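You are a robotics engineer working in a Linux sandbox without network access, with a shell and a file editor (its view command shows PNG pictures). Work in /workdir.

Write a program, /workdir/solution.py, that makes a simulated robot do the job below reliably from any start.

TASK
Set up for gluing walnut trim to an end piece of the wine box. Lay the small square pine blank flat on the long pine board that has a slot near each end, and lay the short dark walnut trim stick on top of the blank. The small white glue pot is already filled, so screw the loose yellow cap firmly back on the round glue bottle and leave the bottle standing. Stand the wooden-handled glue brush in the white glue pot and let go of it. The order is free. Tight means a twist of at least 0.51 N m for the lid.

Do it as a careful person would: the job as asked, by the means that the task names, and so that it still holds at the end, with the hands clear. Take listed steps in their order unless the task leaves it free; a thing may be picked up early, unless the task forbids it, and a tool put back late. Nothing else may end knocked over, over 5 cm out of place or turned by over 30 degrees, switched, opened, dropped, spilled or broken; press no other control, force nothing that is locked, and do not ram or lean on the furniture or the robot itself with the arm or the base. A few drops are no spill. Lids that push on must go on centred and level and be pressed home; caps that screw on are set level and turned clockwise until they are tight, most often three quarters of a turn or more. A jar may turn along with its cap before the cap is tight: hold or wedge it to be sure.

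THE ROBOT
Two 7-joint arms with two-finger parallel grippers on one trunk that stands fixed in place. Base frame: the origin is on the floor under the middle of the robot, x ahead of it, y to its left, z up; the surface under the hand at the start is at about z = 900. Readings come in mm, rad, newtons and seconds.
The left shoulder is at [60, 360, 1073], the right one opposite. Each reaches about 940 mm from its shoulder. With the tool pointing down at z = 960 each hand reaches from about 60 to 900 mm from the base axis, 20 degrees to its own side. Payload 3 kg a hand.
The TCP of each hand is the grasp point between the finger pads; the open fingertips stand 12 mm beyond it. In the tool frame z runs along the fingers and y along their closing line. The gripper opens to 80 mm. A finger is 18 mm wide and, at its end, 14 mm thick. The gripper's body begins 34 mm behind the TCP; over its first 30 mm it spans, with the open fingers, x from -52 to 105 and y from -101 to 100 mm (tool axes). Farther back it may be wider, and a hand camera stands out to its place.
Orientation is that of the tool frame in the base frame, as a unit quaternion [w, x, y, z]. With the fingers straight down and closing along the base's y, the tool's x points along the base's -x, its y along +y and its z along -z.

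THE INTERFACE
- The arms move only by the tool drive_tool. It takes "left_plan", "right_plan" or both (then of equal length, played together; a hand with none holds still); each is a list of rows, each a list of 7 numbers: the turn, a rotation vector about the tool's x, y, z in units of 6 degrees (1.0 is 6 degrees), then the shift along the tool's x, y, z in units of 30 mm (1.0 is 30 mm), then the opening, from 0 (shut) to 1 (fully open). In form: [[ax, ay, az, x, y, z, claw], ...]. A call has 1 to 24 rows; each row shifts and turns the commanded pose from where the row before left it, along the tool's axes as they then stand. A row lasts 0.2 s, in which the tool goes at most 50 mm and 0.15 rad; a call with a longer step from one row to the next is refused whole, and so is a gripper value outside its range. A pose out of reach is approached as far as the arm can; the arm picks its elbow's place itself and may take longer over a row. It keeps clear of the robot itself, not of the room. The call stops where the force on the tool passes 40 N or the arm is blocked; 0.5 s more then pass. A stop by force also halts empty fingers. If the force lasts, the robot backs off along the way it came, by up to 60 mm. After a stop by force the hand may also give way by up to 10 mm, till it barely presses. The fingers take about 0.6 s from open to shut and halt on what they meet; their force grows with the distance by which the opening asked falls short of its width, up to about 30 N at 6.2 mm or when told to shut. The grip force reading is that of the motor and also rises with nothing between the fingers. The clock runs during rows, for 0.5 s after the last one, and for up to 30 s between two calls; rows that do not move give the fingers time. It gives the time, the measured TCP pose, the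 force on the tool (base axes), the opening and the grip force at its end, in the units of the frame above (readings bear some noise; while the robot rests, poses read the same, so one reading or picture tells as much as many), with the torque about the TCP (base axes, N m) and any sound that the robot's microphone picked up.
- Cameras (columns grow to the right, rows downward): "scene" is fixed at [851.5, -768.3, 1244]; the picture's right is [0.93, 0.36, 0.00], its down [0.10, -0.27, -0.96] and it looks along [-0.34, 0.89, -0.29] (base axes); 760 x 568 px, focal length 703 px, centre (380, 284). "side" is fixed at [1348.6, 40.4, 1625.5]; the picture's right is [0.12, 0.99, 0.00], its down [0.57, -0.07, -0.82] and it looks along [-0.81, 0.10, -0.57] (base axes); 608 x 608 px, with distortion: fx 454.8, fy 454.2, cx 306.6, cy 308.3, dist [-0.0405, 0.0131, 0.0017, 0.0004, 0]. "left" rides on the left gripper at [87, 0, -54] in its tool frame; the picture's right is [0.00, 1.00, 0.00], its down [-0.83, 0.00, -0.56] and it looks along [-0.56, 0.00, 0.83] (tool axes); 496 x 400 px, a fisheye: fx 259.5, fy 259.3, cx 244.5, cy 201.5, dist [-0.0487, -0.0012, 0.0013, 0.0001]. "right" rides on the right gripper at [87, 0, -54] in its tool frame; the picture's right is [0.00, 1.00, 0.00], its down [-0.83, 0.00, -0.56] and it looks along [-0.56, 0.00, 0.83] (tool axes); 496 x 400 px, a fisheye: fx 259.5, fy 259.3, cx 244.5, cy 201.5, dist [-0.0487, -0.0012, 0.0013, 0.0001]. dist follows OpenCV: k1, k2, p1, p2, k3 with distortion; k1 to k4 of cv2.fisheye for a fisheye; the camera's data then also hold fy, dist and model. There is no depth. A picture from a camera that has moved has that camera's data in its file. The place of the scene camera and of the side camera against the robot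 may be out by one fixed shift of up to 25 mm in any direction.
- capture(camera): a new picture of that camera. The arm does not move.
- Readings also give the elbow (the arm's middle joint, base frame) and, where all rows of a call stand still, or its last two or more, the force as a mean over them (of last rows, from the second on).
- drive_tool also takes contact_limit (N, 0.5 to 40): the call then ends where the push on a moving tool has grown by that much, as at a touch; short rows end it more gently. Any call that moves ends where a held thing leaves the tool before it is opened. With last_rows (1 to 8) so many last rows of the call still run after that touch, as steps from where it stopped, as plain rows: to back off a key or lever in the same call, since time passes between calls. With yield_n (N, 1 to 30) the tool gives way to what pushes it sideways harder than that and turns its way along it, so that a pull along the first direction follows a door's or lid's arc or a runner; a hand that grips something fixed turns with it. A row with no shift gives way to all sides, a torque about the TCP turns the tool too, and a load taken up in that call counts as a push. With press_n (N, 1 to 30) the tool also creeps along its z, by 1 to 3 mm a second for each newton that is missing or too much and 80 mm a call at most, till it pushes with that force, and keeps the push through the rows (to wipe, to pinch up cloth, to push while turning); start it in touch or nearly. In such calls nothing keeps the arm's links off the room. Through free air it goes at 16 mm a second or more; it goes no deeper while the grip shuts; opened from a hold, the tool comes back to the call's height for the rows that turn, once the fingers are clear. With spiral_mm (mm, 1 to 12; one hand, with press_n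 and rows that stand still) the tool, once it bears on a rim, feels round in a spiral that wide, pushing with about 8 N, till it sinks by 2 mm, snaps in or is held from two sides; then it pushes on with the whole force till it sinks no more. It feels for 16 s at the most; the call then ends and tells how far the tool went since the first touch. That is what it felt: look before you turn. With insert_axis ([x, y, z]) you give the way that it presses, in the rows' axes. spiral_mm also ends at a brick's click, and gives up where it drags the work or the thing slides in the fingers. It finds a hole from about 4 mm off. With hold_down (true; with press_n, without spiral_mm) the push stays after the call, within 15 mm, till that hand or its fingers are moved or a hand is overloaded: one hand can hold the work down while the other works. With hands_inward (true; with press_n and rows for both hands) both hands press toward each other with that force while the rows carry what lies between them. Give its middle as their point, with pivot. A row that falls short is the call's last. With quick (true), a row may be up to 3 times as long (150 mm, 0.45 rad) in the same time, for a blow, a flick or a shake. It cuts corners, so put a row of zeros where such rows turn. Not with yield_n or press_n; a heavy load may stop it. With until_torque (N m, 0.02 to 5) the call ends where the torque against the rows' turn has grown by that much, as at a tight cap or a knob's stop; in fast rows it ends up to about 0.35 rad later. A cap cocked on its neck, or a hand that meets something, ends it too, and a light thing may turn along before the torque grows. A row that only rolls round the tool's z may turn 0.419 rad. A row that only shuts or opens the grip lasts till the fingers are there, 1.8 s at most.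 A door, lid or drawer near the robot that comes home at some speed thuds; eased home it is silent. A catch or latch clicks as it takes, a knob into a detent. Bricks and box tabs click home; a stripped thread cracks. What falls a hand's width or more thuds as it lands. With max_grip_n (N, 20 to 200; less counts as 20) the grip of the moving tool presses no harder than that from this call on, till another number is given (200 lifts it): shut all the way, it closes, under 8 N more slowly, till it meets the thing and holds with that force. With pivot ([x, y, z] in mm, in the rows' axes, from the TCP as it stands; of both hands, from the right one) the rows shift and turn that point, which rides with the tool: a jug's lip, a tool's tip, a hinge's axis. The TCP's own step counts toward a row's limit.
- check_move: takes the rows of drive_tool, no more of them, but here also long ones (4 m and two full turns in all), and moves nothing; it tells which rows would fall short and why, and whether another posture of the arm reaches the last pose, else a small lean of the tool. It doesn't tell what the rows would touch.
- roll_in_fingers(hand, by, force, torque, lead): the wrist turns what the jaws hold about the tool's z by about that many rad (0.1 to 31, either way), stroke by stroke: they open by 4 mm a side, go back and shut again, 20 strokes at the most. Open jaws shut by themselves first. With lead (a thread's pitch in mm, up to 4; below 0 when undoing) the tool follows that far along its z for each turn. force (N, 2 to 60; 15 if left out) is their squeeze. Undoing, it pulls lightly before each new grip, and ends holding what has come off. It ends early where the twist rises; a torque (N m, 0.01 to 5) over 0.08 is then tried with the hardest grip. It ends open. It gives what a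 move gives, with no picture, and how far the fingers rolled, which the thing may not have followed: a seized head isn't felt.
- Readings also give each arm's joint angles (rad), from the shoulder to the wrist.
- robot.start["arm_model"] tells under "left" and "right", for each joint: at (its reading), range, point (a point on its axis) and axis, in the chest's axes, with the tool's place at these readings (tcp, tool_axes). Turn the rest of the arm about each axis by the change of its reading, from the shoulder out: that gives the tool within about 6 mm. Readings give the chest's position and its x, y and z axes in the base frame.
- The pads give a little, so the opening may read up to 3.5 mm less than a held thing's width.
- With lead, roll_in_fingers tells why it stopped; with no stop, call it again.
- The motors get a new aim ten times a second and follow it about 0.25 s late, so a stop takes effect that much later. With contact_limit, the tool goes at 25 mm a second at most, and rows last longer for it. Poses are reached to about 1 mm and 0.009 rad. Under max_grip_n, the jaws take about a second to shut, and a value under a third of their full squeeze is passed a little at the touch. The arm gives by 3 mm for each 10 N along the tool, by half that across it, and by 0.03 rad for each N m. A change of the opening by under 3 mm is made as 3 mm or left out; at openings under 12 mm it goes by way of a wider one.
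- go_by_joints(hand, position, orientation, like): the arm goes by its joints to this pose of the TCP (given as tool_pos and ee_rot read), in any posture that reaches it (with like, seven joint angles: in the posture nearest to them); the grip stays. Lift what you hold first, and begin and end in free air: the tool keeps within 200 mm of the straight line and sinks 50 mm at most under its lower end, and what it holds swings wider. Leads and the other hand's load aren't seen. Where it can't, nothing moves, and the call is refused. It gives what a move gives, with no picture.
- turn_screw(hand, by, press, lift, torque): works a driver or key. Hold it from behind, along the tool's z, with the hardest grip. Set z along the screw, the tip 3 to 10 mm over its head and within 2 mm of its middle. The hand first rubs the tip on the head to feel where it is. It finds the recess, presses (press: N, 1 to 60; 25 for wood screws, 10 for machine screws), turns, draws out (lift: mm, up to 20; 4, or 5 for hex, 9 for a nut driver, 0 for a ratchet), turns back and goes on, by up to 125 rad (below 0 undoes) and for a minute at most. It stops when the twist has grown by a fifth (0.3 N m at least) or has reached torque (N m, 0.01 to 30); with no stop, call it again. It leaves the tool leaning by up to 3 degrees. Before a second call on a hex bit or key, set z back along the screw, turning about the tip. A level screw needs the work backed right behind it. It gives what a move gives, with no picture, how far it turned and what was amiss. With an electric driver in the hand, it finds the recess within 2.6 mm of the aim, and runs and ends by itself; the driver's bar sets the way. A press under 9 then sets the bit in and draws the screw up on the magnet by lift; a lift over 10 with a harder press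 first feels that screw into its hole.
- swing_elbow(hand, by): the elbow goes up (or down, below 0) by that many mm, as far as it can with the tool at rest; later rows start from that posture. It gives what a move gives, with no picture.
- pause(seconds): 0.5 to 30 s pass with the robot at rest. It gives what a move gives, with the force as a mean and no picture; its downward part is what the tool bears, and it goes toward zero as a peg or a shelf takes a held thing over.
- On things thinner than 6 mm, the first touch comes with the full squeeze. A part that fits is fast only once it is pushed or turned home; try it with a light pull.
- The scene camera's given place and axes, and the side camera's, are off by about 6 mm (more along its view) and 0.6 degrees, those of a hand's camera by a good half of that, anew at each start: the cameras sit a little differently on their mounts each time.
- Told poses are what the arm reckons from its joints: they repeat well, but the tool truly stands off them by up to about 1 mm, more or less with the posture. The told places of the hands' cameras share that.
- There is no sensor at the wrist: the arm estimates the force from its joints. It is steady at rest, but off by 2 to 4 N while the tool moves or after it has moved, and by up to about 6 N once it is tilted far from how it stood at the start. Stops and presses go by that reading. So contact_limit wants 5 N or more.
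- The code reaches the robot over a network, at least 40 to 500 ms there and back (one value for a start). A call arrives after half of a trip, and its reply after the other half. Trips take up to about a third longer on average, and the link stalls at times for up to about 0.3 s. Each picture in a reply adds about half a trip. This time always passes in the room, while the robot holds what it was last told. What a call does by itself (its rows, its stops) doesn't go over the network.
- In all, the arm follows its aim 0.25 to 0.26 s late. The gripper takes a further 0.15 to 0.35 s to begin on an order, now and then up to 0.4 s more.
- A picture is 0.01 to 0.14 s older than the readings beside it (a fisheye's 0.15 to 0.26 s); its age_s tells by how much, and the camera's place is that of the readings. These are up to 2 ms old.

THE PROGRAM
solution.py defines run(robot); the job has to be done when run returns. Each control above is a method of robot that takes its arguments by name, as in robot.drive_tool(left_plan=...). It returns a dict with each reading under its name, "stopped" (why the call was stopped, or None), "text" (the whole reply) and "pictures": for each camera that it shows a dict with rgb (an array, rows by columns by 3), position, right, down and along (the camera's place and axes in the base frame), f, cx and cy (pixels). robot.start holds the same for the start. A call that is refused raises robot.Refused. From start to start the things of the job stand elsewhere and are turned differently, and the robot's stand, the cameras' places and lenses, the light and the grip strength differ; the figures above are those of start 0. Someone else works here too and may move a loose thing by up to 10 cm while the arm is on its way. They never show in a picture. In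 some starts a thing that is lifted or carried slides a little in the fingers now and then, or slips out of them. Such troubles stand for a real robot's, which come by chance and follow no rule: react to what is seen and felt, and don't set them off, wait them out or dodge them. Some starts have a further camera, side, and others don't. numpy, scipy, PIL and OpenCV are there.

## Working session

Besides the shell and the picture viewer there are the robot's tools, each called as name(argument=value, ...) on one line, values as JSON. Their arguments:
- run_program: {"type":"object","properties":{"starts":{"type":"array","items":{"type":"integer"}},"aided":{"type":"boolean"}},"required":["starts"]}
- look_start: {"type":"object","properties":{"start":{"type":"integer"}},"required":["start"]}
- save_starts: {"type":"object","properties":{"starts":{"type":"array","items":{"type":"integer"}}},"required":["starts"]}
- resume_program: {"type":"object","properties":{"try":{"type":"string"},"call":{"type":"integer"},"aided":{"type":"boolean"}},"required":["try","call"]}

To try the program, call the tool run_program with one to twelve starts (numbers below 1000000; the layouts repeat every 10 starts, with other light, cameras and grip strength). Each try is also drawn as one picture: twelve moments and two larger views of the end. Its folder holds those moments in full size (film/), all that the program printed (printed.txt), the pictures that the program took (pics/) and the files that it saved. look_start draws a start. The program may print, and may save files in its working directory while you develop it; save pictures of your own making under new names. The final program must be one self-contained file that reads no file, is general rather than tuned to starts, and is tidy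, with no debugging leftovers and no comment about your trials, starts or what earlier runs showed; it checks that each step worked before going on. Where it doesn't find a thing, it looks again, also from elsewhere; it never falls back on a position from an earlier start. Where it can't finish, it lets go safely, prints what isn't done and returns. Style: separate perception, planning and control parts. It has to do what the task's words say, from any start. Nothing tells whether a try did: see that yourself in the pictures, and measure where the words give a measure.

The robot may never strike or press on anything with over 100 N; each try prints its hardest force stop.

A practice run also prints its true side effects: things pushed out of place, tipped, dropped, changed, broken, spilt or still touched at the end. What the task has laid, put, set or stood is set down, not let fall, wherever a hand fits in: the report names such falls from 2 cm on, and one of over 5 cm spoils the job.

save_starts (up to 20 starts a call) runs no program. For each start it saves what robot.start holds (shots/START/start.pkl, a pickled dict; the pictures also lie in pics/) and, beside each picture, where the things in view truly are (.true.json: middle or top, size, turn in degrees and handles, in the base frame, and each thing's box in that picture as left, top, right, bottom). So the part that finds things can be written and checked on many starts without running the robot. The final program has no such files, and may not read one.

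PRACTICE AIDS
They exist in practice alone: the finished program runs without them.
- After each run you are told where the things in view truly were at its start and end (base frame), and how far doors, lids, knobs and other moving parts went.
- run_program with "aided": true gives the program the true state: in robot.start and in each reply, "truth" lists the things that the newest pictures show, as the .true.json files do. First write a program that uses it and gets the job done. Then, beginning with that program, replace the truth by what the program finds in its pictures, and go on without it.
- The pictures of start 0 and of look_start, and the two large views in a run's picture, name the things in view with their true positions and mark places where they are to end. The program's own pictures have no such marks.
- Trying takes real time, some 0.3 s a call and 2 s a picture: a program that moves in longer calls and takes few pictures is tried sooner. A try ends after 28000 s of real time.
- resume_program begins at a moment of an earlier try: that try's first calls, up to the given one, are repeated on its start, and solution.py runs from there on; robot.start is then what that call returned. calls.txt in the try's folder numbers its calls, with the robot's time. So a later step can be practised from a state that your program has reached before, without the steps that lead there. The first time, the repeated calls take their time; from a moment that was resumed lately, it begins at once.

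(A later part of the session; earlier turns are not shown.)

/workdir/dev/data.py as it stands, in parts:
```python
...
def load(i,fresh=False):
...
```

run_program(starts=[200,201,202,203,204,205,206,207,208,209])

```text
start 200: the program ran to its end; ended at 1016 s after 592 calls; force stops 0; side effects: none; picture: runs/028_start200/film.png
truly, at the start (base frame, mm): square pine blank middle [559.0, -42.0, 909.0], turned -20.0 degrees; pine board face top [781.0, -35.0, 918.0], turned 57.0 degrees; short walnut trim middle [670.0, -288.0, 905.0], turned 34.0 degrees; round glue bottle middle [518.0, 108.0, 984.0], turned -6.0 degrees; glue brush middle [499.0, 424.0, 905.0], turned 88.0 degrees; glue pot top [748.0, 516.0, 904.0], turned 82.0 degrees; black stand middle [3120.0, -1841.0, 457.0], turned -90.0 degrees; lid middle [650.0, 238.0, 910.0], turned -90.0 degrees; glue pot middle [748.0, 516.0, 920.0], turned 82.0 degrees; sanding block middle [810.0, 403.0, 915.0], turned 0.0 degrees; slotted pine board middle [781.0, -35.0, 909.0], turned 57.0 degrees
truly, at the end (base frame, mm): square pine blank middle [783.0, -37.0, 927.0], turned -33.0 degrees; pine board face top [781.0, -35.0, 918.0], turned 57.0 degrees; short walnut trim middle [784.0, -37.0, 941.0], turned 58.0 degrees; round glue bottle middle [518.0, 108.0, 984.0], turned -4.0 degrees; glue brush middle [750.0, 513.0, 984.0], turned -40.0 degrees; glue pot top [748.0, 516.0, 904.0], turned 82.0 degrees; black stand middle [3120.0, -1841.0, 457.0], turned -90.0 degrees; glue pot middle [748.0, 516.0, 920.0], turned 82.0 degrees; sanding disc middle [953.0, 540.0, 1025.0], turned to 0.0 degrees (shut 0.0, open 360.0); sanding block middle [810.0, 403.0, 915.0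], turned 0.0 degrees; tape measure middle [980.0, 270.0, 933.0], turned -20.0 degrees
truly, parts that move: sanding disc turns from 0 (shut) to 360 (open) degrees: 0 at the start, 0 to 0 on the way, 0 at the end; sander switch turns from -22 (shut) to 22 (open) degrees: -22 at the start, -22 to -22 on the way, -22 at the end; sliding box lid slides from 0 (shut) to 330 (open) mm: 0 at the start, 0 to 0 on the way, 0 at the end

start 201: the program ran to its end; ended at 1276 s after 673 calls; force stops 0; side effects: none; picture: runs/028_start201/film.png
truly, at the start (base frame, mm): square pine blank middle [281.0, -214.0, 909.0], turned -7.0 degrees; pine board face top [480.0, -312.0, 918.0], turned -90.0 degrees; short walnut trim middle [403.0, -412.0, 905.0], turned 87.0 degrees; round glue bottle middle [449.0, 71.0, 984.0], turned -163.0 degrees; glue brush middle [346.0, 291.0, 905.0], turned 89.0 degrees; glue pot top [778.0, 21.0, 904.0], turned -145.0 degrees; black stand middle [2870.0, -2191.0, 457.0], turned -90.0 degrees; sanding disc middle [703.0, 190.0, 1025.0], turned to 0.0 degrees (shut 0.0, open 360.0); sander switch middle [775.0, 107.0, 988.0], turned to -22.0 degrees (shut -22.0, open 22.0); sanding block middle [560.0, 143.0, 915.0], turned 0.0 degrees; sliding box lid middle [745.0, -363.0, 1000.0], slid to 0.0 (shut 0.0, open 330.0); slotted pine board middle [480.0, -312.0, 909.0], turned -90.0 degrees; beech joining wafer middle [527.0, -536.0, 906.0], turned -87.0 degrees; beech joining wafer middle [555.0, -536.0, 906.0], turned -92.0 degrees; glue pot middle [778.0, 21.0, 920.0], turned -145.0 degrees; beech joining wafer middle [583.0, -536.0, 906.0], turned -86.0 degrees
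truly, at the end (base frame, mm): square pine blank middle [483.0, -311.0, 927.0], turned 0.0 degrees; pine board face top [480.0, -312.0, 918.0], turned -90.0 degrees; short walnut trim middle [483.0, -310.0, 941.0], turned 90.0 degrees; round glue bottle middle [450.0, 70.0, 984.0], turned -163.0 degrees; glue brush middle [780.0, 24.0, 985.0], turned 41.0 degrees; glue pot top [777.0, 21.0, 904.0], turned -144.0 degrees; tape measure middle [730.0, -80.0, 933.0], turned -20.0 degrees; wine bottle middle [900.0, -70.0, 1050.0], turned -80.0 degrees; sander switch middle [775.0, 107.0, 988.0], turned to -22.0 degrees (shut -22.0, open 22.0); glue pot middle [777.0, 21.0, 920.0], turned -144.0 degrees; sliding box lid middle [745.0, -363.0, 1000.0], slid to 0.0 (shut 0.0, open 330.0); pine wine box middle [745.0, -350.0, 956.0], turned -90.0 degrees; sanding disc middle [703.0, 190.0, 1025.0], turned to 0.0 degrees (shut 0.0, open 360.0); lid middle [450.0, 70.0, 1062.0], turned 14.0 degrees; sanding block middle [560.0, 143.0, 915.0], turned 0.0 degrees; slotted pine board middle [480.0, -312.0, 909.0], turned -90.0 degrees
truly, parts that move: sanding disc turns from 0 (shut) to 360 (open) degrees: 0 at the start, 0 to 0 on the way, 0 at the end; sander switch turns from -22 (shut) to 22 (open) degrees: -22 at the start, -22 to -22 on the way, -22 at the end; sliding box lid slides from 0 (shut) to 330 (open) mm: 0 at the start, 0 to 0 on the way, 0 at the end
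While laying the trim on the blank: the blank is not where it was.

start 202: the program ran to its end; ended at 947 s after 587 calls; force stops 0; side effects: none; picture: runs/028_start202/film.png
truly, at the start (base frame, mm): square pine blank middle [314.0, 429.0, 909.0], turned 45.0 degrees; pine board face top [501.0, 622.0, 918.0], turned 155.0 degrees; short walnut trim middle [437.0, 334.0, 905.0], turned -59.0 degrees; round glue bottle middle [124.0, 584.0, 984.0], turned -134.0 degrees; glue brush middle [86.0, 817.0, 905.0], turned 113.0 degrees; glue pot top [362.0, 895.0, 904.0], turned 124.0 degrees; black stand middle [3507.0, 906.0, 457.0], turned -45.0 degrees; lid middle [227.0, 692.0, 910.0], turned -45.0 degrees; slotted pine board middle [501.0, 622.0, 909.0], turned 155.0 degrees
truly, at the end (base frame, mm): square pine blank middle [501.0, 627.0, 927.0], turned 65.0 degrees; pine board face top [501.0, 622.0, 918.0], turned 155.0 degrees; short walnut trim middle [501.0, 626.0, 941.0], turned -115.0 degrees; round glue bottle middle [126.0, 585.0, 984.0], turned -134.0 degrees; glue brush middle [363.0, 894.0, 985.0], turned -87.0 degrees; glue pot top [362.0, 895.0, 904.0], turned 124.0 degrees; black stand middle [3507.0, 906.0, 457.0], turned -45.0 degrees; sander switch middle [401.0, 1048.0, 988.0], turned to -22.0 degrees (shut -22.0, open 22.0); tape measure middle [502.0, 884.0, 933.0], turned 25.0 degrees; sanding disc middle [292.0, 1056.0, 1025.0], turned to 0.0 degrees (shut 0.0, open 360.0); glue pot middle [362.0, 895.0, 920.0], turned 124.0 degrees; wine bottle middle [615.0, 1011.0, 1050.0], turned -35.0 degrees; sanding block middle [224.0, 921.0, 915.0], turned 45.0 degrees; slotted pine board middle [501.0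, 622.0, 909.0], turned 155.0 degrees; sliding box lid middle [713.0, 695.0, 1000.0], slid to 0.0 (shut 0.0, open 330.0); pine wine box middle [703.0, 704.0, 956.0], turned -45.0 degrees
truly, parts that move: sliding box lid slides from 0 (shut) to 330 (open) mm: 0 at the start, 0 to 0 on the way, 0 at the end; sanding disc turns from 0 (shut) to 360 (open) degrees: 0 at the start, 0 to 0 on the way, 0 at the end; sander switch turns from -22 (shut) to 22 (open) degrees: -22 at the start, -22 to -22 on the way, -22 at the end

start 203: the program ran to its end; ended at 1931 s after 1212 calls; force stops 0; side effects: none; picture: runs/028_start203/film.png
truly, at the start (base frame, mm): square pine blank middle [600.0, -40.0, 909.0], turned 2.0 degrees; pine board face top [791.0, 84.0, 918.0], turned -85.0 degrees; short walnut trim middle [604.0, -165.0, 905.0], turned 72.0 degrees; round glue bottle middle [566.0, 95.0, 984.0], turned -54.0 degrees; glue brush middle [707.0, 435.0, 905.0], turned -10.0 degrees; glue pot top [836.0, 331.0, 904.0], turned 149.0 degrees; lid middle [700.0, 300.0, 910.0], turned -90.0 degrees; glue pot middle [836.0, 331.0, 920.0], turned 149.0 degrees
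truly, at the end (base frame, mm): square pine blank middle [790.0, 82.0, 927.0], turned -85.0 degrees; pine board face top [791.0, 84.0, 918.0], turned -85.0 degrees; short walnut trim middle [790.0, 83.0, 941.0], turned 5.0 degrees; round glue bottle middle [566.0, 95.0, 984.0], turned -54.0 degrees; glue brush middle [888.0, 291.0, 934.0], turned 141.0 degrees; glue pot top [836.0, 333.0, 904.0], turned 154.0 degrees; black stand middle [3170.0, -1791.0, 457.0], turned -90.0 degrees; glue pot middle [836.0, 333.0, 920.0], turned 154.0 degrees; sanding block middle [860.0, 465.0, 915.0], turned 0.0 degrees; tape measure middle [1030.0, 320.0, 933.0], turned -20.0 degrees; sanding disc middle [1003.0, 590.0, 1025.0], turned to 0.0 degrees (shut 0.0, open 360.0); sander switch middle [1075.0, 507.0, 988.0], turned to -22.0 degrees (shut -22.0, open 22.0); slotted pine board middle [791.0, 84.0, 909.0], turned -85.0 degrees; lid middle [566.0, 95.0, 1062.0], turned 15.0 degrees; wine bottle middle [1200.0, 330.0, 1050.0], turned -80.0 degrees; sliding box lid middle [1045.0, 37.0, 1000.0], slid to 0.0 (shut 0.0, open 330.0)
truly, parts that move: sanding disc turns from 0 (shut) to 360 (open) degrees: 0 at the start, 0 to 0 on the way, 0 at the end; sliding box lid slides from 0 (shut) to 330 (open) mm: 0 at the start, 0 to 0 on the way, 0 at the end; sander switch turns from -22 (shut) to 22 (open) degrees: -22 at the start, -22 to -22 on the way, -22 at the end
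While standing the brush in the pot: the brush is not where it was.
While standing the brush in the pot: the fingers closed to 18 mm on the brush.
While standing the brush in the pot: the fingers closed to 18 mm on the brush.
While standing the brush in the pot: the fingers closed to 18 mm on the brush.
While standing the brush in the pot: the fingers closed to 18 mm on the brush.
While standing the brush in the pot: the fingers closed to 18 mm on the brush.
While standing the brush in the pot: the fingers closed to 18 mm on the brush.
While standing the brush in the pot: the fingers closed to 18 mm on the brush.
While standing the brush in the pot: the fingers closed to 18 mm on the brush.
While standing the brush in the pot: the fingers closed to 18 mm on the brush.
While standing the brush in the pot: the fingers closed to 18 mm on the brush.
While standing the brush in the pot: the fingers closed to 18 mm on the brush.
While standing the brush in the pot: the fingers closed to 18 mm on the brush.
While standing the brush in the pot: the fingers closed to 18 mm on the brush.
While standing the brush in the pot: the fingers closed to 18 mm on the brush.
Not done: standing the brush in the pot.

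start 204: the program ran to its end; ended at 992 s after 620 calls; force stops 0; side effects: none; picture: runs/028_start204/film.png
truly, at the start (base frame, mm): square pine blank middle [498.0, -54.0, 909.0], turned -59.0 degrees; pine board face top [655.0, -40.0, 918.0], turned -88.0 degrees; short walnut trim middle [474.0, -242.0, 905.0], turned -148.0 degrees; round glue bottle middle [626.0, 336.0, 984.0], turned 39.0 degrees; glue brush middle [492.0, 333.0, 905.0], turned -107.0 degrees; glue pot top [753.0, 210.0, 904.0], turned -163.0 degrees; black stand middle [3070.0, -1841.0, 457.0], turned -90.0 degrees; slotted pine board middle [655.0, -40.0, 909.0], turned -88.0 degrees; lid middle [600.0, 226.0, 910.0], turned -90.0 degrees
truly, at the end (base frame, mm): square pine blank middle [657.0, -43.0, 927.0], turned -88.0 degrees; pine board face top [655.0, -40.0, 918.0], turned -88.0 degrees; short walnut trim middle [657.0, -43.0, 941.0], turned -178.0 degrees; round glue bottle middle [622.0, 324.0, 984.0], turned 44.0 degrees; glue brush middle [752.0, 208.0, 984.0], turned -94.0 degrees; glue pot top [753.0, 210.0, 904.0], turned -163.0 degrees; black stand middle [3070.0, -1841.0, 457.0], turned -90.0 degrees; lid middle [622.0, 324.0, 1062.0], turned 19.0 degrees; glue pot middle [753.0, 210.0, 920.0], turned -163.0 degrees; tape measure middle [930.0, 270.0, 933.0], turned -20.0 degrees; sanding block middle [760.0, 391.0, 915.0], turned 0.0 degrees; sliding box lid middle [945.0, -13.0, 1000.0], slid to 0.0 (shut 0.0, open 330.0); pine wine box middle [945.0, 0.0, 956.0], turned -90.0 degrees; slotted pine board middle [655.0, -40.0, 909.0], turned -88.0 degrees; sander switch middle [975.0, 457.0, 988.0], turned to -22.0 degrees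 (shut -22.0, open 22.0); sanding disc middle [903.0, 540.0, 1025.0], turned to 0.0 degrees (shut 0.0, open 360.0)
truly, parts that move: sanding disc turns from 0 (shut) to 360 (open) degrees: 0 at the start, 0 to 0 on the way, 0 at the end; sander switch turns from -22 (shut) to 22 (open) degrees: -22 at the start, -22 to -22 on the way, -22 at the end; sliding box lid slides from 0 (shut) to 330 (open) mm: 0 at the start, 0 to 0 on the way, 0 at the end

start 205: the program ran to its end; ended at 961 s after 593 calls; force stops 0; side effects: none; picture: runs/028_start205/film.png
truly, at the start (base frame, mm): square pine blank middle [568.0, -99.0, 909.0], turned 174.0 degrees; pine board face top [740.0, -134.0, 918.0], turned 110.0 degrees; short walnut trim middle [526.0, -318.0, 905.0], turned -70.0 degrees; round glue bottle middle [533.0, 49.0, 984.0], turned 11.0 degrees; glue brush middle [593.0, 303.0, 905.0], turned 6.0 degrees; glue pot top [760.0, 164.0, 904.0], turned 13.0 degrees; lid middle [650.0, 123.0, 910.0], turned -90.0 degrees; glue pot middle [760.0, 164.0, 920.0], turned 13.0 degrees; sanding block middle [810.0, 288.0, 915.0], turned 0.0 degrees
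truly, at the end (base frame, mm): square pine blank middle [741.0, -132.0, 927.0], turned -161.0 degrees; pine board face top [740.0, -134.0, 918.0], turned 110.0 degrees; short walnut trim middle [742.0, -132.0, 941.0], turned -71.0 degrees; round glue bottle middle [533.0, 49.0, 984.0], turned 10.0 degrees; glue brush middle [757.0, 164.0, 985.0], turned 114.0 degrees; glue pot top [760.0, 164.0, 904.0], turned 13.0 degrees; black stand middle [3120.0, -1841.0, 457.0], turned -90.0 degrees; glue pot middle [760.0, 164.0, 920.0], turned 13.0 degrees; sanding block middle [810.0, 288.0, 915.0], turned 0.0 degrees; lid middle [533.0, 49.0, 1062.0], turned 12.0 degrees; tape measure middle [980.0, 270.0, 933.0], turned -20.0 degrees; sliding box lid middle [995.0, -13.0, 1000.0], slid to 0.0 (shut 0.0, open 330.0); pine wine box middle [995.0, 0.0, 956.0], turned -90.0 degrees; slotted pine board middle [740.0, -134.0, 909.0], turned 110.0 degrees; sander switch middle [1025.0, 457.0, 988.0], turned to -22.0 degrees (shut -22.0, open 22.0); wine bottle middle [1150.0, 280.0, 1050.0], turned -80.0 degrees
truly, parts that move: sanding disc turns from 0 (shut) to 360 (open) degrees: 0 at the start, 0 to 0 on the way, 0 at the end; sander switch turns from -22 (shut) to 22 (open) degrees: -22 at the start, -22 to -22 on the way, -22 at the end; sliding box lid slides from 0 (shut) to 330 (open) mm: 0 at the start, 0 to 0 on the way, 0 at the end

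start 206: the program ran to its end; ended at 923 s after 580 calls; force stops 0; side effects: none; picture: runs/028_start206/film.png
truly, at the start (base frame, mm): square pine blank middle [525.0, 74.0, 909.0], turned 58.0 degrees; pine board face top [739.0, 35.0, 918.0], turned -90.0 degrees; short walnut trim middle [500.0, -111.0, 905.0], turned -53.0 degrees; round glue bottle middle [574.0, 303.0, 984.0], turned -99.0 degrees; glue brush middle [658.0, 548.0, 905.0], turned 87.0 degrees; glue pot top [761.0, 368.0, 904.0], turned 100.0 degrees; slotted pine board middle [739.0, 35.0, 909.0], turned -90.0 degrees; lid middle [650.0, 302.0, 910.0], turned -90.0 degrees; beech joining wafer middle [777.0, -212.0, 906.0], turned -87.0 degrees; beech joining wafer middle [805.0, -212.0, 906.0], turned -92.0 degrees; beech joining wafer middle [777.0, -274.0, 906.0], turned -94.0 degrees; shallow steel tray middle [805.0, -243.0, 907.0], turned -90.0 degrees; beech joining wafer middle [833.0, -212.0, 906.0], turned -86.0 degrees
truly, at the end (base frame, mm): square pine blank middle [743.0, 35.0, 927.0], turned 90.0 degrees; pine board face top [739.0, 35.0, 918.0], turned -90.0 degrees; short walnut trim middle [743.0, 36.0, 941.0], turned -91.0 degrees; round glue bottle middle [574.0, 302.0, 984.0], turned -98.0 degrees; glue brush middle [759.0, 367.0, 984.0], turned -154.0 degrees; glue pot top [761.0, 368.0, 904.0], turned 100.0 degrees; black stand middle [3120.0, -1791.0, 457.0], turned -90.0 degrees; lid middle [574.0, 302.0, 1062.0], turned 18.0 degrees; glue pot middle [761.0, 368.0, 920.0], turned 100.0 degrees; sanding block middle [810.0, 467.0, 915.0], turned 0.0 degrees; tape measure middle [980.0, 320.0, 933.0], turned -20.0 degrees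; sanding disc middle [953.0, 590.0, 1025.0], turned to 0.0 degrees (shut 0.0, open 360.0); sander switch middle [1025.0, 507.0, 988.0], turned to -22.0 degrees (shut -22.0, open 22.0); slotted pine board middle [739.0, 35.0, 909.0], turned -90.0 degrees; sliding box lid middle [995.0, 37.0, 1000.0], slid to 0.0 (shut 0.0, open 330.0); wine bottle middle [1150.0, 330.0, 1050.0], turned -80.0 degrees
truly, parts that move: sliding box lid slides from 0 (shut) to 330 (open) mm: 0 at the start, 0 to 0 on the way, 0 at the end; sanding disc turns from 0 (shut) to 360 (open) degrees: 0 at the start, 0 to 0 on the way, 0 at the end; sander switch turns from -22 (shut) to 22 (open) degrees: -22 at the start, -22 to -22 on the way, -22 at the end

start 207: the program ran to its end; ended at 919 s after 569 calls; force stops 0; side effects: none; picture: runs/028_start207/film.png
truly, at the start (base frame, mm): square pine blank middle [544.0, -4.0, 909.0], turned -15.0 degrees; pine board face top [781.0, -9.0, 918.0], turned 113.0 degrees; short walnut trim middle [522.0, -118.0, 905.0], turned -167.0 degrees; round glue bottle middle [556.0, 124.0, 984.0], turned -17.0 degrees; glue brush middle [689.0, 435.0, 905.0], turned 122.0 degrees; glue pot top [733.0, 272.0, 904.0], turned -94.0 degrees; black stand middle [3120.0, -1791.0, 457.0], turned -90.0 degrees; beech joining wafer middle [777.0, -268.0, 906.0], turned -87.0 degrees; beech joining wafer middle [805.0, -268.0, 906.0], turned -92.0 degrees; beech joining wafer middle [777.0, -330.0, 906.0], turned -94.0 degrees; shallow steel tray middle [805.0, -299.0, 907.0], turned -90.0 degrees; beech joining wafer middle [833.0, -268.0, 906.0], turned -86.0 degrees; beech joining wafer middle [805.0, -330.0,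 906.0], turned -85.0 degrees; slotted pine board middle [781.0, -9.0, 909.0], turned 113.0 degrees; beech joining wafer middle [833.0, -330.0, 906.0], turned -93.0 degrees; lid middle [650.0, 246.0, 910.0], turned -90.0 degrees
truly, at the end (base frame, mm): square pine blank middle [784.0, -8.0, 927.0], turned 22.0 degrees; pine board face top [781.0, -9.0, 918.0], turned 113.0 degrees; short walnut trim middle [785.0, -9.0, 941.0], turned -158.0 degrees; round glue bottle middle [556.0, 124.0, 984.0], turned -17.0 degrees; glue brush middle [733.0, 271.0, 984.0], turned 104.0 degrees; glue pot top [733.0, 272.0, 904.0], turned -94.0 degrees; black stand middle [3120.0, -1791.0, 457.0], turned -90.0 degrees; lid middle [556.0, 124.0, 1062.0], turned 14.0 degrees; glue pot middle [733.0, 272.0, 920.0], turned -94.0 degrees; sanding block middle [810.0, 411.0, 915.0], turned 0.0 degrees; tape measure middle [980.0, 320.0, 933.0], turned -20.0 degrees; slotted pine board middle [781.0, -9.0, 909.0], turned 113.0 degrees; sliding box lid middle [995.0, 37.0, 1000.0], slid to 0.0 (shut 0.0, open 330.0); pine wine box middle [995.0, 50.0, 956.0], turned -90.0 degrees; sander switch middle [1025.0, 507.0, 988.0], turned to -22.0 degrees (shut -22.0, open 22.0); wine bottle middle [1150.0, 330.0, 1050.0], turned -80.0 degrees
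truly, parts that move: sliding box lid slides from 0 (shut) to 330 (open) mm: 0 at the start, 0 to 0 on the way, 0 at the end; sanding disc turns from 0 (shut) to 360 (open) degrees: 0 at the start, 0 to 0 on the way, 0 at the end; sander switch turns from -22 (shut) to 22 (open) degrees: -22 at the start, -22 to -22 on the way, -22 at the end

start 208: the program ran to its end; ended at 922 s after 560 calls; force stops 0; side effects: none; picture: runs/028_start208/film.png
truly, at the start (base frame, mm): square pine blank middle [472.0, -192.0, 909.0], turned 100.0 degrees; pine board face top [760.0, -157.0, 918.0], turned 100.0 degrees; short walnut trim middle [601.0, -282.0, 905.0], turned 120.0 degrees; round glue bottle middle [601.0, -62.0, 984.0], turned -69.0 degrees; glue brush middle [494.0, 113.0, 905.0], turned 13.0 degrees; glue pot top [570.0, 238.0, 904.0], turned 14.0 degrees; glue pot middle [570.0, 238.0, 920.0], turned 14.0 degrees; sanding block middle [794.0, 275.0, 915.0], turned 0.0 degrees; lid middle [634.0, 110.0, 910.0], turned -90.0 degrees; sanding disc middle [903.0, 490.0, 1025.0], turned to 0.0 degrees (shut 0.0, open 360.0); tape measure middle [930.0, 220.0, 933.0], turned -20.0 degrees; slotted pine board middle [760.0, -157.0, 909.0], turned 100.0 degrees; sander switch middle [975.0, 407.0, 988.0], turned to -22.0 degrees (shut -22.0, open 22.0); beech joining wafer middle [761.0, -404.0, 906.0], turned -87.0 degrees
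truly, at the end (base frame, mm): square pine blank middle [762.0, -158.0, 927.0], turned 99.0 degrees; pine board face top [760.0, -157.0, 918.0], turned 100.0 degrees; short walnut trim middle [761.0, -158.0, 941.0], turned 9.0 degrees; round glue bottle middle [600.0, -62.0, 984.0], turned -75.0 degrees; glue brush middle [570.0, 237.0, 984.0], turned -130.0 degrees; glue pot top [570.0, 238.0, 904.0], turned 14.0 degrees; glue pot middle [570.0, 238.0, 920.0], turned 14.0 degrees; lid middle [600.0, -62.0, 1062.0], turned 10.0 degrees; sanding block middle [794.0, 275.0, 915.0], turned 0.0 degrees; tape measure middle [930.0, 220.0, 933.0], turned -20.0 degrees
truly, parts that move: sanding disc turns from 0 (shut) to 360 (open) degrees: 0 at the start, 0 to 0 on the way, 0 at the end; sander switch turns from -22 (shut) to 22 (open) degrees: -22 at the start, -22 to -22 on the way, -22 at the end; sliding box lid slides from 0 (shut) to 330 (open) mm: 0 at the start, 0 to 0 on the way, 0 at the end

start 209: the program ran to its end; ended at 909 s after 567 calls; force stops 0; side effects: none; picture: runs/028_start209/film.png
truly, at the start (base frame, mm): square pine blank middle [562.0, -133.0, 909.0], turned -131.0 degrees; pine board face top [730.0, -171.0, 918.0], turned -90.0 degrees; short walnut trim middle [614.0, -311.0, 905.0], turned -35.0 degrees; round glue bottle middle [556.0, 52.0, 984.0], turned 144.0 degrees; glue brush middle [583.0, 371.0, 905.0], turned -30.0 degrees; glue pot top [841.0, -43.0, 904.0], turned 61.0 degrees; slotted pine board middle [730.0, -171.0, 909.0], turned -90.0 degrees; lid middle [650.0, 119.0, 910.0], turned -90.0 degrees; sanding block middle [810.0, 284.0, 915.0], turned 0.0 degrees; beech joining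 wafer middle [777.0, -395.0, 906.0], turned -87.0 degrees
truly, at the end (base frame, mm): square pine blank middle [734.0, -169.0, 927.0], turned -90.0 degrees; pine board face top [730.0, -171.0, 918.0], turned -90.0 degrees; short walnut trim middle [734.0, -168.0, 941.0], turned 1.0 degrees; round glue bottle middle [558.0, 56.0, 984.0], turned 151.0 degrees; glue brush middle [838.0, -42.0, 985.0], turned 58.0 degrees; glue pot top [841.0, -43.0, 904.0], turned 61.0 degrees; sliding box lid middle [995.0, -13.0, 1000.0], slid to 0.0 (shut 0.0, open 330.0); glue pot middle [841.0, -43.0, 920.0], turned 61.0 degrees; pine wine box middle [995.0, 0.0, 956.0], turned -90.0 degrees; slotted pine board middle [730.0, -171.0, 909.0], turned -90.0 degrees; lid middle [558.0, 56.0, 1062.0], turned 23.0 degrees; sanding block middle [810.0, 284.0, 915.0], turned 0.0 degrees; tape measure middle [980.0, 270.0, 933.0], turned -20.0 degrees; beech joining wafer middle [833.0, -395.0, 906.0], turned -86.0 degrees; beech joining wafer middle [805.0, -395.0, 906.0], turned -92.0 degrees; beech joining wafer middle [777.0, -395.0, 906.0], turned -87.0 degrees
truly, parts that move: sanding disc turns from 0 (shut) to 360 (open) degrees: 0 at the start, 0 to 0 on the way, 0 at the end; sander switch turns from -22 (shut) to 22 (open) degrees: -22 at the start, -22 to -22 on the way, -22 at the end; sliding box lid slides from 0 (shut) to 330 (open) mm: 0 at the start, 0 to 0 on the way, 0 at the end
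```

```bash
cd /workdir; rm -rf dev_bak_d; cp -r dev dev_bak_d; cp solution.py solution_028.py; ls runs/028_start203 runs/028_start203/pics | head -20; ls runs/028_start203/pics | wc -l; sed -n '1,5p' runs/028_start203/calls.txt | cut -c1-200; grep -n "" runs/028_start203/calls.txt | sed -n '470,560p' | cut -c1-130
```

```text
runs/028_start203:
calls.txt
film
film.png
pics
printed.txt
solution.py

runs/028_start203/pics:
000_left.json
000_left.png
000_right.json
000_right.png
000_scene.json
000_scene.png
000_side.json
000_side.png
009_left.json
009_left.png
017_left.json
410
1 1.2 s drive_tool
2 2.0 s drive_tool
3 4.6 s go_by_joints
4 6.4 s go_by_joints
5 7.9 s go_by_joints
470:470 772.0 s pause
471:471 772.1 s capture
472:472 775.5 s go_by_joints
473:473 776.5 s pause
474:474 776.8 s capture
475:475 780.1 s go_by_joints
476:476 781.1 s pause
477:477 781.2 s capture
478:478 802.6 s go_by_joints
479:479 805.3 s go_by_joints
480:480 806.5 s pause
481:481 806.6 s capture
482:482 809.0 s drive_tool
483:483 810.1 s pause
484:484 810.2 s capture
485:485 813.9 s drive_tool
486:486 815.3 s drive_tool
487:487 816.4 s pause
488:488 816.5 s capture
489:489 819.3 s drive_tool
490:490 821.4 s drive_tool
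491:491 823.1 s drive_tool
492:492 823.9 s drive_tool
493:493 825.9 s go_by_joints
494:494 826.9 s pause
495:495 827.0 s capture
496:496 830.5 s go_by_joints
497:497 831.6 s pause
498:498 831.6 s capture
499:499 835.0 s go_by_joints
500:500 836.0 s pause
501:501 836.1 s capture
502:502 843.1 s go_by_joints
503:503 845.9 s go_by_joints
504:504 847.0 s pause
505:505 847.1 s capture
506:506 849.1 s drive_tool
507:507 850.2 s pause
508:508 850.3 s capture
509:509 852.2 s drive_tool
510:510 853.6 s drive_tool
511:511 854.7 s pause
512:512 854.8 s capture
513:513 858.3 s drive_tool
514:514 859.1 s drive_tool
515:515 860.3 s drive_tool
516:516 862.3 s drive_tool
517:517 865.4 s drive_tool
518:518 868.3 s drive_tool
519:519 869.4 s pause
520:520 869.5 s capture
521:521 872.8 s drive_tool
522:522 874.6 s drive_tool
523:523 876.1 s drive_tool
524:524 877.3 s drive_tool
525:525 878.7 s drive_tool
526:526 879.9 s drive_tool
527:527 882.1 s drive_tool
528:528 883.9 s drive_tool
529:529 887.2 s go_by_joints
530:530 888.4 s pause
531:531 888.5 s capture
532:532 890.4 s drive_tool
533:533 891.5 s pause
534:534 891.6 s capture
535:535 893.6 s drive_tool
536:536 895.0 s drive_tool
537:537 896.0 s pause
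538:538 896.1 s capture
539:539 898.0 s drive_tool
540:540 898.8 s drive_tool
541:541 900.0 s drive_tool
542:542 901.2 s drive_tool
543:543 904.2 s drive_tool
544:544 907.2 s drive_tool
545:545 908.2 s pause
546:546 908.3 s capture
547:547 911.1 s drive_tool
548:548 913.3 s drive_tool
549:549 915.1 s drive_tool
550:550 915.9 s drive_tool
551:551 917.1 s drive_tool
552:552 918.2 s pause
553:553 919.6 s drive_tool
554:554 920.8 s pause
555:555 922.5 s drive_tool
556:556 923.3 s drive_tool
557:557 924.5 s pause
558:558 925.3 s drive_tool
559:559 926.5 s pause
560:560 927.3 s drive_tool
```

```bash
cd /workdir; sed -n '560,615p' runs/028_start203/calls.txt | tr '\n' ';' | cut -c1-1500; echo; ls runs/028_start203/pics | grep png | awk -F_ '$1>=515 && $1<=640' | tr '\n' ' '; cat mm.py | head -20
```

```text
560 927.3 s drive_tool;561 928.4 s pause;562 929.2 s drive_tool;563 930.4 s pause;564 931.2 s drive_tool;565 932.4 s pause;566 933.2 s drive_tool;567 934.4 s pause;568 935.2 s drive_tool;569 936.4 s pause;570 937.5 s drive_tool;571 938.7 s pause;572 939.5 s drive_tool;573 940.7 s pause;574 941.5 s drive_tool;575 942.7 s pause;576 943.5 s drive_tool;577 944.6 s pause;578 945.4 s drive_tool;579 946.2 s drive_tool;580 947.0 s drive_tool;581 947.8 s drive_tool;582 950.8 s drive_tool;583 952.6 s drive_tool;584 953.6 s drive_tool;585 954.6 s drive_tool;586 956.8 s drive_tool;587 958.0 s drive_tool;588 960.2 s drive_tool;589 961.4 s drive_tool;590 963.1 s go_by_joints;591 964.7 s go_by_joints;592 967.0 s go_by_joints;593 969.2 s go_by_joints;594 970.3 s pause;595 970.4 s capture;596 973.8 s go_by_joints;597 974.9 s pause;598 975.0 s capture;599 978.4 s go_by_joints;600 979.5 s pause;601 979.6 s capture;602 983.0 s go_by_joints;603 986.3 s go_by_joints;604 987.4 s pause;605 987.4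 s capture;606 990.8 s go_by_joints;607 991.9 s pause;608 991.9 s capture;609 995.2 s go_by_joints;610 996.3 s pause;611 996.4 s capture;612 1005.9 s go_by_joints;613 1008.4 s go_by_joints;614 1009.6 s pause;615 1009.7 s capture;

519_left.png 522_left.png 525_left.png 530_left.png 533_left.png 537_left.png 544_left.png 547_left.png 550_left.png 555_left.png 558_left.png 562_left.png 570_left.png 581_left.png 585_left.png 589_left.png 597_left.png import sys,cv2,numpy as np,glob
# usage: mm.py out ncols scale files...
out,n,k=sys.argv[1],int(sys.argv[2]),float(sys.argv[3])
ims=[]
for f in sys.argv[4:]:
    im=cv2.imread(f); im=cv2.resize(im,None,fx=k,fy=k,interpolation=cv2.INTER_CUBIC if k>1 else cv2.INTER_AREA)
    cv2.putText(im,f.split('/')[-1][:-4],(5,16),0,0.5,(0,255,0),1); ims.append(im)
H=max(i.shape[0] for i in ims); W=max(i.shape[1] for i in ims)
ims=[cv2.copyMakeBorder(i,0,H-i.shape[0],0,W-i.shape[1],0) for i in ims]
while len(ims)%n: ims.append(ims[0]*0)
cv2.imwrite(out,np.vstack([np.hstack(ims[i:i+n]) for i in range(0,len(ims),n)]))
```

```bash
cd /workdir; python3 - <<'E'
import json,glob
for f in sorted(glob.glob('runs/028_start203/pics/*_left.json'),key=lambda f:int(f.split('/')[-1].split('_')[0])):
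    n=int(f.split('/')[-1].split('_')[0])
    if 415<n<560: d=json.load(open(f)); print(n,[round(x) for x in d['position']],end='; ')
E
```

```text
427 [825, 113, 1246]; 430 [566, 168, 1246]; 434 [797, 38, 1247]; 439 [572, 459, 1213]; 442 [572, 460, 1041]; 446 [571, 461, 996]; 454 [846, 312, 1160]; 507 [858, 370, 1268]; 510 [594, 340, 1268]; 514 [855, 290, 1269]; 519 [857, 370, 1228]; 522 [594, 340, 1229]; 525 [855, 290, 1229]; 530 [706, 436, 1228]; 533 [770, 436, 1106]; 537 [766, 444, 1062]; 544 [859, 371, 1229]; 547 [596, 341, 1228]; 550 [856, 291, 1228]; 555 [705, 436, 1228]; 558 [770, 438, 1106]; 
```

```bash
cd /workdir; python3 - <<'E'
import json,glob
for f in sorted(glob.glob('runs/028_start203/pics/*_right.json'),key=lambda f:int(f.split('/')[-1].split('_')[0])):
    n=int(f.split('/')[-1].split('_')[0])
    if 400<n<560: d=json.load(open(f)); print(n,[round(x) for x in d['position']],[round(x,2) for x in d['along']],end='; ')
E
cd runs/028_start203/pics; python3 ../../../mm.py /tmp/a.png 4 0.8 434_left.png 439_left.png 442_left.png 446_left.png 454_left.png 507_left.png 510_left.png 537_left.png
```

```text
(no output)
```

View /tmp/a.png

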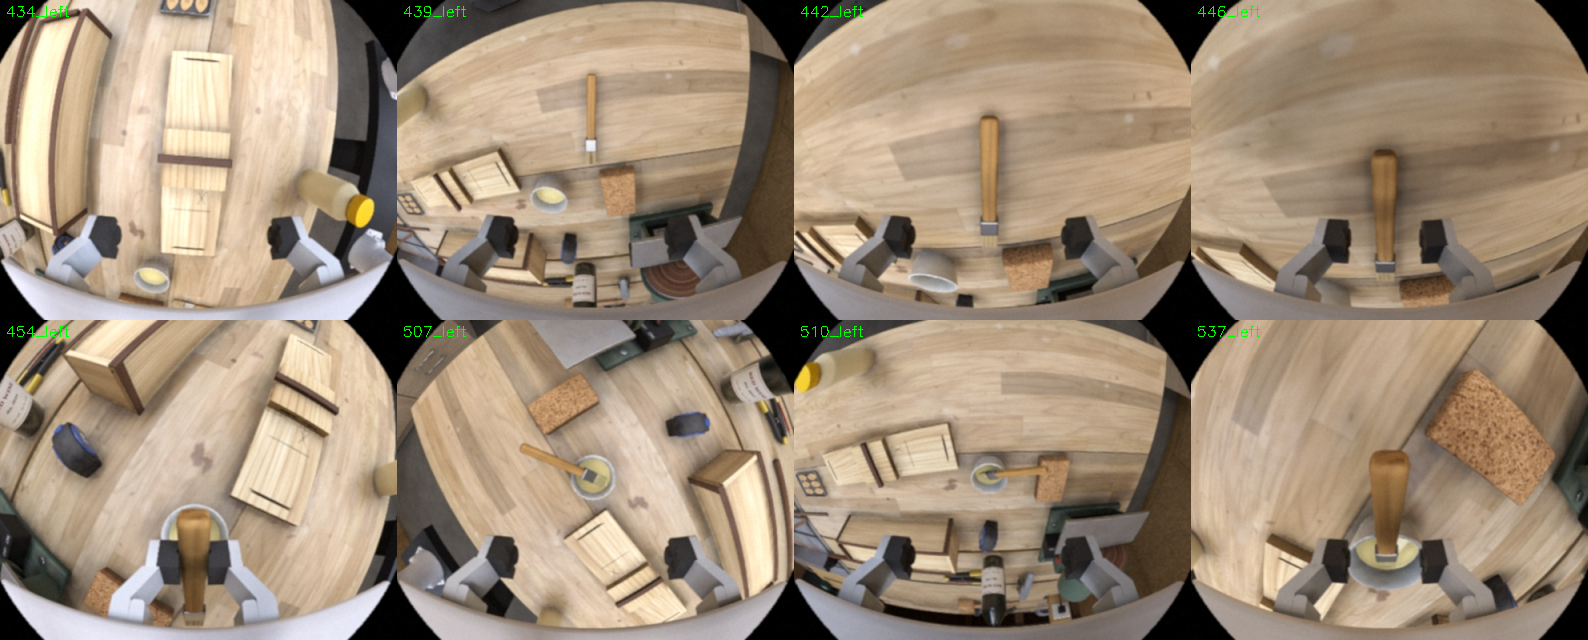

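```bash
cd /workdir; awk '$1>=375 && $1<=470 {printf "%s %s %s;", $1,$2,substr($4,1,2)}' runs/028_start203/calls.txt; echo; awk '$1>=615 && $1<=800 {printf "%s %s;", $1,substr($4,1,2)}' runs/028_start203/calls.txt; cat > solution.py <<'E'
def run(robot):
    r = robot.start
    for x in r.get('truth') or []:
        if x['name'] == 'glue brush': print(x)
    print(r['left_tool_pos'], r['left_ee_rot'], r['left_width'], r['left_grasp_force'], r['right_tool_pos'], r['right_width'])
E
```

```text
375 643.6 dr;376 644.9 dr;377 646.9 dr;378 648.3 dr;379 650.5 go;380 652.7 go;381 653.8 pa;382 653.9 ca;383 657.5 go;384 658.6 pa;385 658.7 ca;386 660.8 go;387 662.8 go;388 663.9 pa;389 664.0 ca;390 670.4 go;391 672.6 go;392 673.7 pa;393 673.8 ca;394 675.8 dr;395 676.9 pa;396 676.9 ca;397 678.5 dr;398 679.9 dr;399 680.9 pa;400 681.0 ca;401 683.1 dr;402 683.9 dr;403 685.1 dr;404 686.3 dr;405 688.7 dr;406 691.1 dr;407 692.2 pa;408 692.2 ca;409 694.0 dr;410 695.0 dr;411 696.6 dr;412 697.8 dr;413 698.5 dr;414 699.3 dr;415 700.5 pa;416 701.9 dr;417 703.1 pa;418 704.7 dr;419 705.5 dr;420 706.7 pa;421 707.5 dr;422 708.7 pa;423 709.5 dr;424 710.6 pa;425 711.4 dr;426 712.6 pa;427 713.4 dr;428 714.6 pa;429 715.4 dr;430 716.6 pa;431 717.4 dr;432 718.5 pa;433 719.3 dr;434 720.5 pa;435 721.3 dr;436 722.5 pa;437 723.3 dr;438 724.5 pa;439 725.3 dr;440 726.5 pa;441 727.3 dr;442 728.5 pa;443 729.3 dr;444 730.0 dr;445 730.9 dr;446 731.7 dr;447 734.6 dr;448 736.4 dr;449 737.6 dr;450 738.8 dr;451 741.2 dr;452 742.4 dr;453 744.6 dr;454 745.9 dr;455 748.2 go;456 750.4 go;457 752.5 go;458 753.6 pa;459 753.7 ca;460 757.1 go;461 758.3 pa;462 758.3 ca;463 760.4 go;464 762.4 go;465 763.5 pa;466 763.6 ca;467 766.1 go;468 768.5 go;469 771.0 go;470 772.0 pa;
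615 ca;616 dr;617 pa;618 ca;619 dr;620 dr;621 pa;622 ca;623 dr;624 dr;625 dr;626 dr;627 dr;628 pa;629 ca;630 dr;631 dr;632 dr;633 dr;634 dr;635 dr;636 dr;637 dr;638 go;639 pa;640 ca;641 dr;642 pa;643 ca;644 dr;645 dr;646 pa;647 ca;648 dr;649 dr;650 dr;651 dr;652 dr;653 pa;654 ca;655 dr;656 dr;657 dr;658 dr;659 dr;660 dr;661 dr;662 dr;663 pa;664 dr;665 pa;666 dr;667 dr;668 pa;669 dr;670 pa;671 dr;672 pa;673 dr;674 pa;675 dr;676 pa;677 dr;678 pa;679 dr;680 pa;681 dr;682 pa;683 dr;684 pa;685 dr;686 pa;687 dr;688 pa;689 dr;690 pa;691 dr;692 pa;693 dr;694 pa;695 dr;696 pa;697 dr;698 pa;699 dr;700 dr;701 dr;702 dr;703 dr;704 dr;705 dr;706 dr;707 dr;708 dr;709 dr;710 dr;711 go;712 go;713 pa;714 ca;715 go;716 go;717 pa;718 ca;719 go;720 pa;721 ca;722 go;723 go;724 pa;725 ca;726 go;727 pa;728 ca;729 go;730 pa;731 ca;732 go;733 go;734 pa;735 ca;736 dr;737 pa;738 ca;739 dr;740 dr;741 pa;742 ca;743 dr;744 dr;745 dr;746 dr;747 dr;748 dr;749 dr;750 go;751 pa;752 ca;753 go;754 pa;755 ca;756 go;757 pa;758 ca;759 go;760 go;761 pa;762 ca;763 dr;764 pa;765 ca;766 dr;767 dr;768 pa;769 ca;770 dr;771 dr;772 dr;773 dr;774 dr;775 dr;776 dr;777 dr;778 dr;779 go;780 pa;781 ca;782 go;783 go;784 go;785 go;786 go;787 pa;788 ca;789 go;790 go;791 pa;792 ca;793 go;794 go;795 go;796 go;797 go;798 pa;799 ca;800 go;
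```

resume_program(try="028_start203", call=446, aided=true)

```text
start 203: the program ran to its end; ended at 732 s after 0 calls; force stops 0; side effects: glue brush is still touched; picture: runs/029_start203/film.png
truly, at the start (base frame, mm): square pine blank middle [600.0, -40.0, 909.0], turned 2.0 degrees; pine board face top [791.0, 84.0, 918.0], turned -85.0 degrees; short walnut trim middle [604.0, -165.0, 905.0], turned 72.0 degrees; round glue bottle middle [566.0, 95.0, 984.0], turned -54.0 degrees; glue brush middle [707.0, 435.0, 905.0], turned -10.0 degrees; glue pot top [836.0, 331.0, 904.0], turned 149.0 degrees; lid middle [700.0, 300.0, 910.0], turned -90.0 degrees; glue pot middle [836.0, 331.0, 920.0], turned 149.0 degrees
truly, at the end (base frame, mm): square pine blank middle [790.0, 82.0, 927.0], turned -85.0 degrees; pine board face top [791.0, 84.0, 918.0], turned -85.0 degrees; short walnut trim middle [790.0, 83.0, 941.0], turned 5.0 degrees; round glue bottle middle [566.0, 95.0, 984.0], turned -54.0 degrees; glue brush middle [833.0, 331.0, 985.0], turned 91.0 degrees; glue pot top [836.0, 331.0, 904.0], turned 149.0 degrees; black stand middle [3170.0, -1791.0, 457.0], turned -90.0 degrees; glue pot middle [836.0, 331.0, 920.0], turned 149.0 degrees; sanding block middle [860.0, 465.0, 915.0], turned 0.0 degrees; tape measure middle [1030.0, 320.0, 933.0], turned -20.0 degrees; slotted pine board middle [791.0, 84.0, 909.0], turned -85.0 degrees; sanding disc middle [1003.0, 590.0, 1025.0], turned to 0.0 degrees (shut 0.0, open 360.0); lid middle [566.0, 95.0, 1062.0], turned 15.0 degrees; pine wine box middle [1045.0, 50.0, 956.0], turned -90.0 degrees; wine bottle middle [1200.0, 330.0, 1050.0], turned -80.0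 degrees; sliding box lid middle [1045.0, 37.0, 1000.0], slid to 0.0 (shut 0.0, open 330.0)
truly, parts that move: sanding disc turns from 0 (shut) to 360 (open) degrees: 0 at the start, 0 to 0 on the way, 0 at the end; sliding box lid slides from 0 (shut) to 330 (open) mm: 0 at the start, 0 to 0 on the way, 0 at the end; sander switch turns from -22 (shut) to 22 (open) degrees: -22 at the start, -22 to -22 on the way, -22 at the end
{'name': 'glue brush', 'centre': [833.0, 331.0, 985.0], 'size': [160.0, 19.0, 11.0], 'yaw': 92.0, 'tilt': 90, 'foot_top_z': [905.0, 1066.0]}
[829.7, 337.6, 1036.4] [0.353, 0.613, -0.356, 0.61] 13.1 33.1 [304.1, -651.2, 1329.9] 79.9
```

```bash
cd /workdir; cat > solution.py <<'E'
def run(robot):
    def show(tag, r):
        b = next((x for x in r.get('truth') or [] if x['name'] == 'glue brush'), {})
        print(tag, r['t'], b.get('centre'), b.get('yaw'), b.get('tilt'), b.get('foot_top_z'), r['left_tool_pos'], r['left_width'], r['left_grasp_force'], r['left_ft_force'])
    r = robot.start; w = r['left_width']; show('start', r)
    for add, n in ((1.7, 3), (1.7, 3), (1.7, 3), (1.7, 3), (5, 3), (5, 3), (12, 1), (31, 1)):
        show(add, robot.drive_tool(left_plan=[[0, 0, 0, 0, 0, 0, (w + add) / 80]] * n))
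E
```

```text
(no output)
```

resume_program(try="028_start203", call=446, aided=true)

```text
start 203: the program ran to its end; ended at 742 s after 8 calls; force stops 0; side effects: glue brush is still touched; picture: runs/030_start203/film.png
truly, at the start (base frame, mm): square pine blank middle [600.0, -40.0, 909.0], turned 2.0 degrees; pine board face top [791.0, 84.0, 918.0], turned -85.0 degrees; short walnut trim middle [604.0, -165.0, 905.0], turned 72.0 degrees; round glue bottle middle [566.0, 95.0, 984.0], turned -54.0 degrees; glue brush middle [707.0, 435.0, 905.0], turned -10.0 degrees; glue pot top [836.0, 331.0, 904.0], turned 149.0 degrees; lid middle [700.0, 300.0, 910.0], turned -90.0 degrees; glue pot middle [836.0, 331.0, 920.0], turned 149.0 degrees
truly, at the end (base frame, mm): square pine blank middle [790.0, 82.0, 927.0], turned -85.0 degrees; pine board face top [791.0, 84.0, 918.0], turned -85.0 degrees; short walnut trim middle [790.0, 83.0, 941.0], turned 5.0 degrees; round glue bottle middle [566.0, 95.0, 984.0], turned -54.0 degrees; glue brush middle [824.0, 348.0, 983.0], turned -60.0 degrees; glue pot top [836.0, 331.0, 904.0], turned 149.0 degrees; black stand middle [3170.0, -1791.0, 457.0], turned -90.0 degrees; glue pot middle [836.0, 331.0, 920.0], turned 149.0 degrees; sanding block middle [860.0, 465.0, 915.0], turned 0.0 degrees; tape measure middle [1030.0, 320.0, 933.0], turned -20.0 degrees; slotted pine board middle [791.0, 84.0, 909.0], turned -85.0 degrees; sanding disc middle [1003.0, 590.0, 1025.0], turned to 0.0 degrees (shut 0.0, open 360.0); lid middle [566.0, 95.0, 1062.0], turned 15.0 degrees; pine wine box middle [1045.0, 50.0, 956.0], turned -90.0 degrees; wine bottle middle [1200.0,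 330.0, 1050.0], turned -80.0 degrees; sliding box lid middle [1045.0, 37.0, 1000.0], slid to 0.0 (shut 0.0, open 330.0)
truly, parts that move: sanding disc turns from 0 (shut) to 360 (open) degrees: 0 at the start, 0 to 0 on the way, 0 at the end; sliding box lid slides from 0 (shut) to 330 (open) mm: 0 at the start, 0 to 0 on the way, 0 at the end
start 731.7 [833.0, 331.0, 985.0] 92.0 90 [905.0, 1066.0] [829.7, 337.6, 1036.4] 13.1 33.1 [0.0, 0.3, -4.0]
1.7 733.4 [824.0, 348.0, 983.0] -60.0 104 [904.0, 1062.0] [829.8, 337.6, 1036.4] 15.1 0.1 [0.0, 0.3, -3.9]
1.7 734.6 [824.0, 348.0, 983.0] -60.0 104 [904.0, 1062.0] [829.8, 337.6, 1036.4] 15.1 0.0 [0.0, 0.3, -3.9]
1.7 735.8 [824.0, 348.0, 983.0] -60.0 104 [904.0, 1062.0] [829.8, 337.6, 1036.4] 15.1 0.1 [0.1, 0.3, -3.8]
1.7 736.9 [824.0, 348.0, 983.0] -60.0 104 [904.0, 1062.0] [829.8, 337.6, 1036.4] 15.1 0.1 [0.1, 0.3, -3.9]
5 738.1 [824.0, 348.0, 983.0] -60.0 104 [904.0, 1062.0] [829.8, 337.6, 1036.4] 18.2 0.1 [0.1, 0.3, -3.8]
5 739.3 [824.0, 348.0, 983.0] -60.0 104 [904.0, 1062.0] [829.8, 337.6, 1036.4] 18.2 0.2 [0.1, 0.3, -3.8]
12 740.5 [824.0, 348.0, 983.0] -60.0 104 [904.0, 1062.0] [829.8, 337.6, 1036.4] 25.0 0.1 [0.1, 0.3, -3.8]
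31 741.7 [824.0, 348.0, 983.0] -60.0 104 [904.0, 1062.0] [829.8, 337.6, 1036.4] 44.1 0.1 [0.1, 0.2, -3.8]
```

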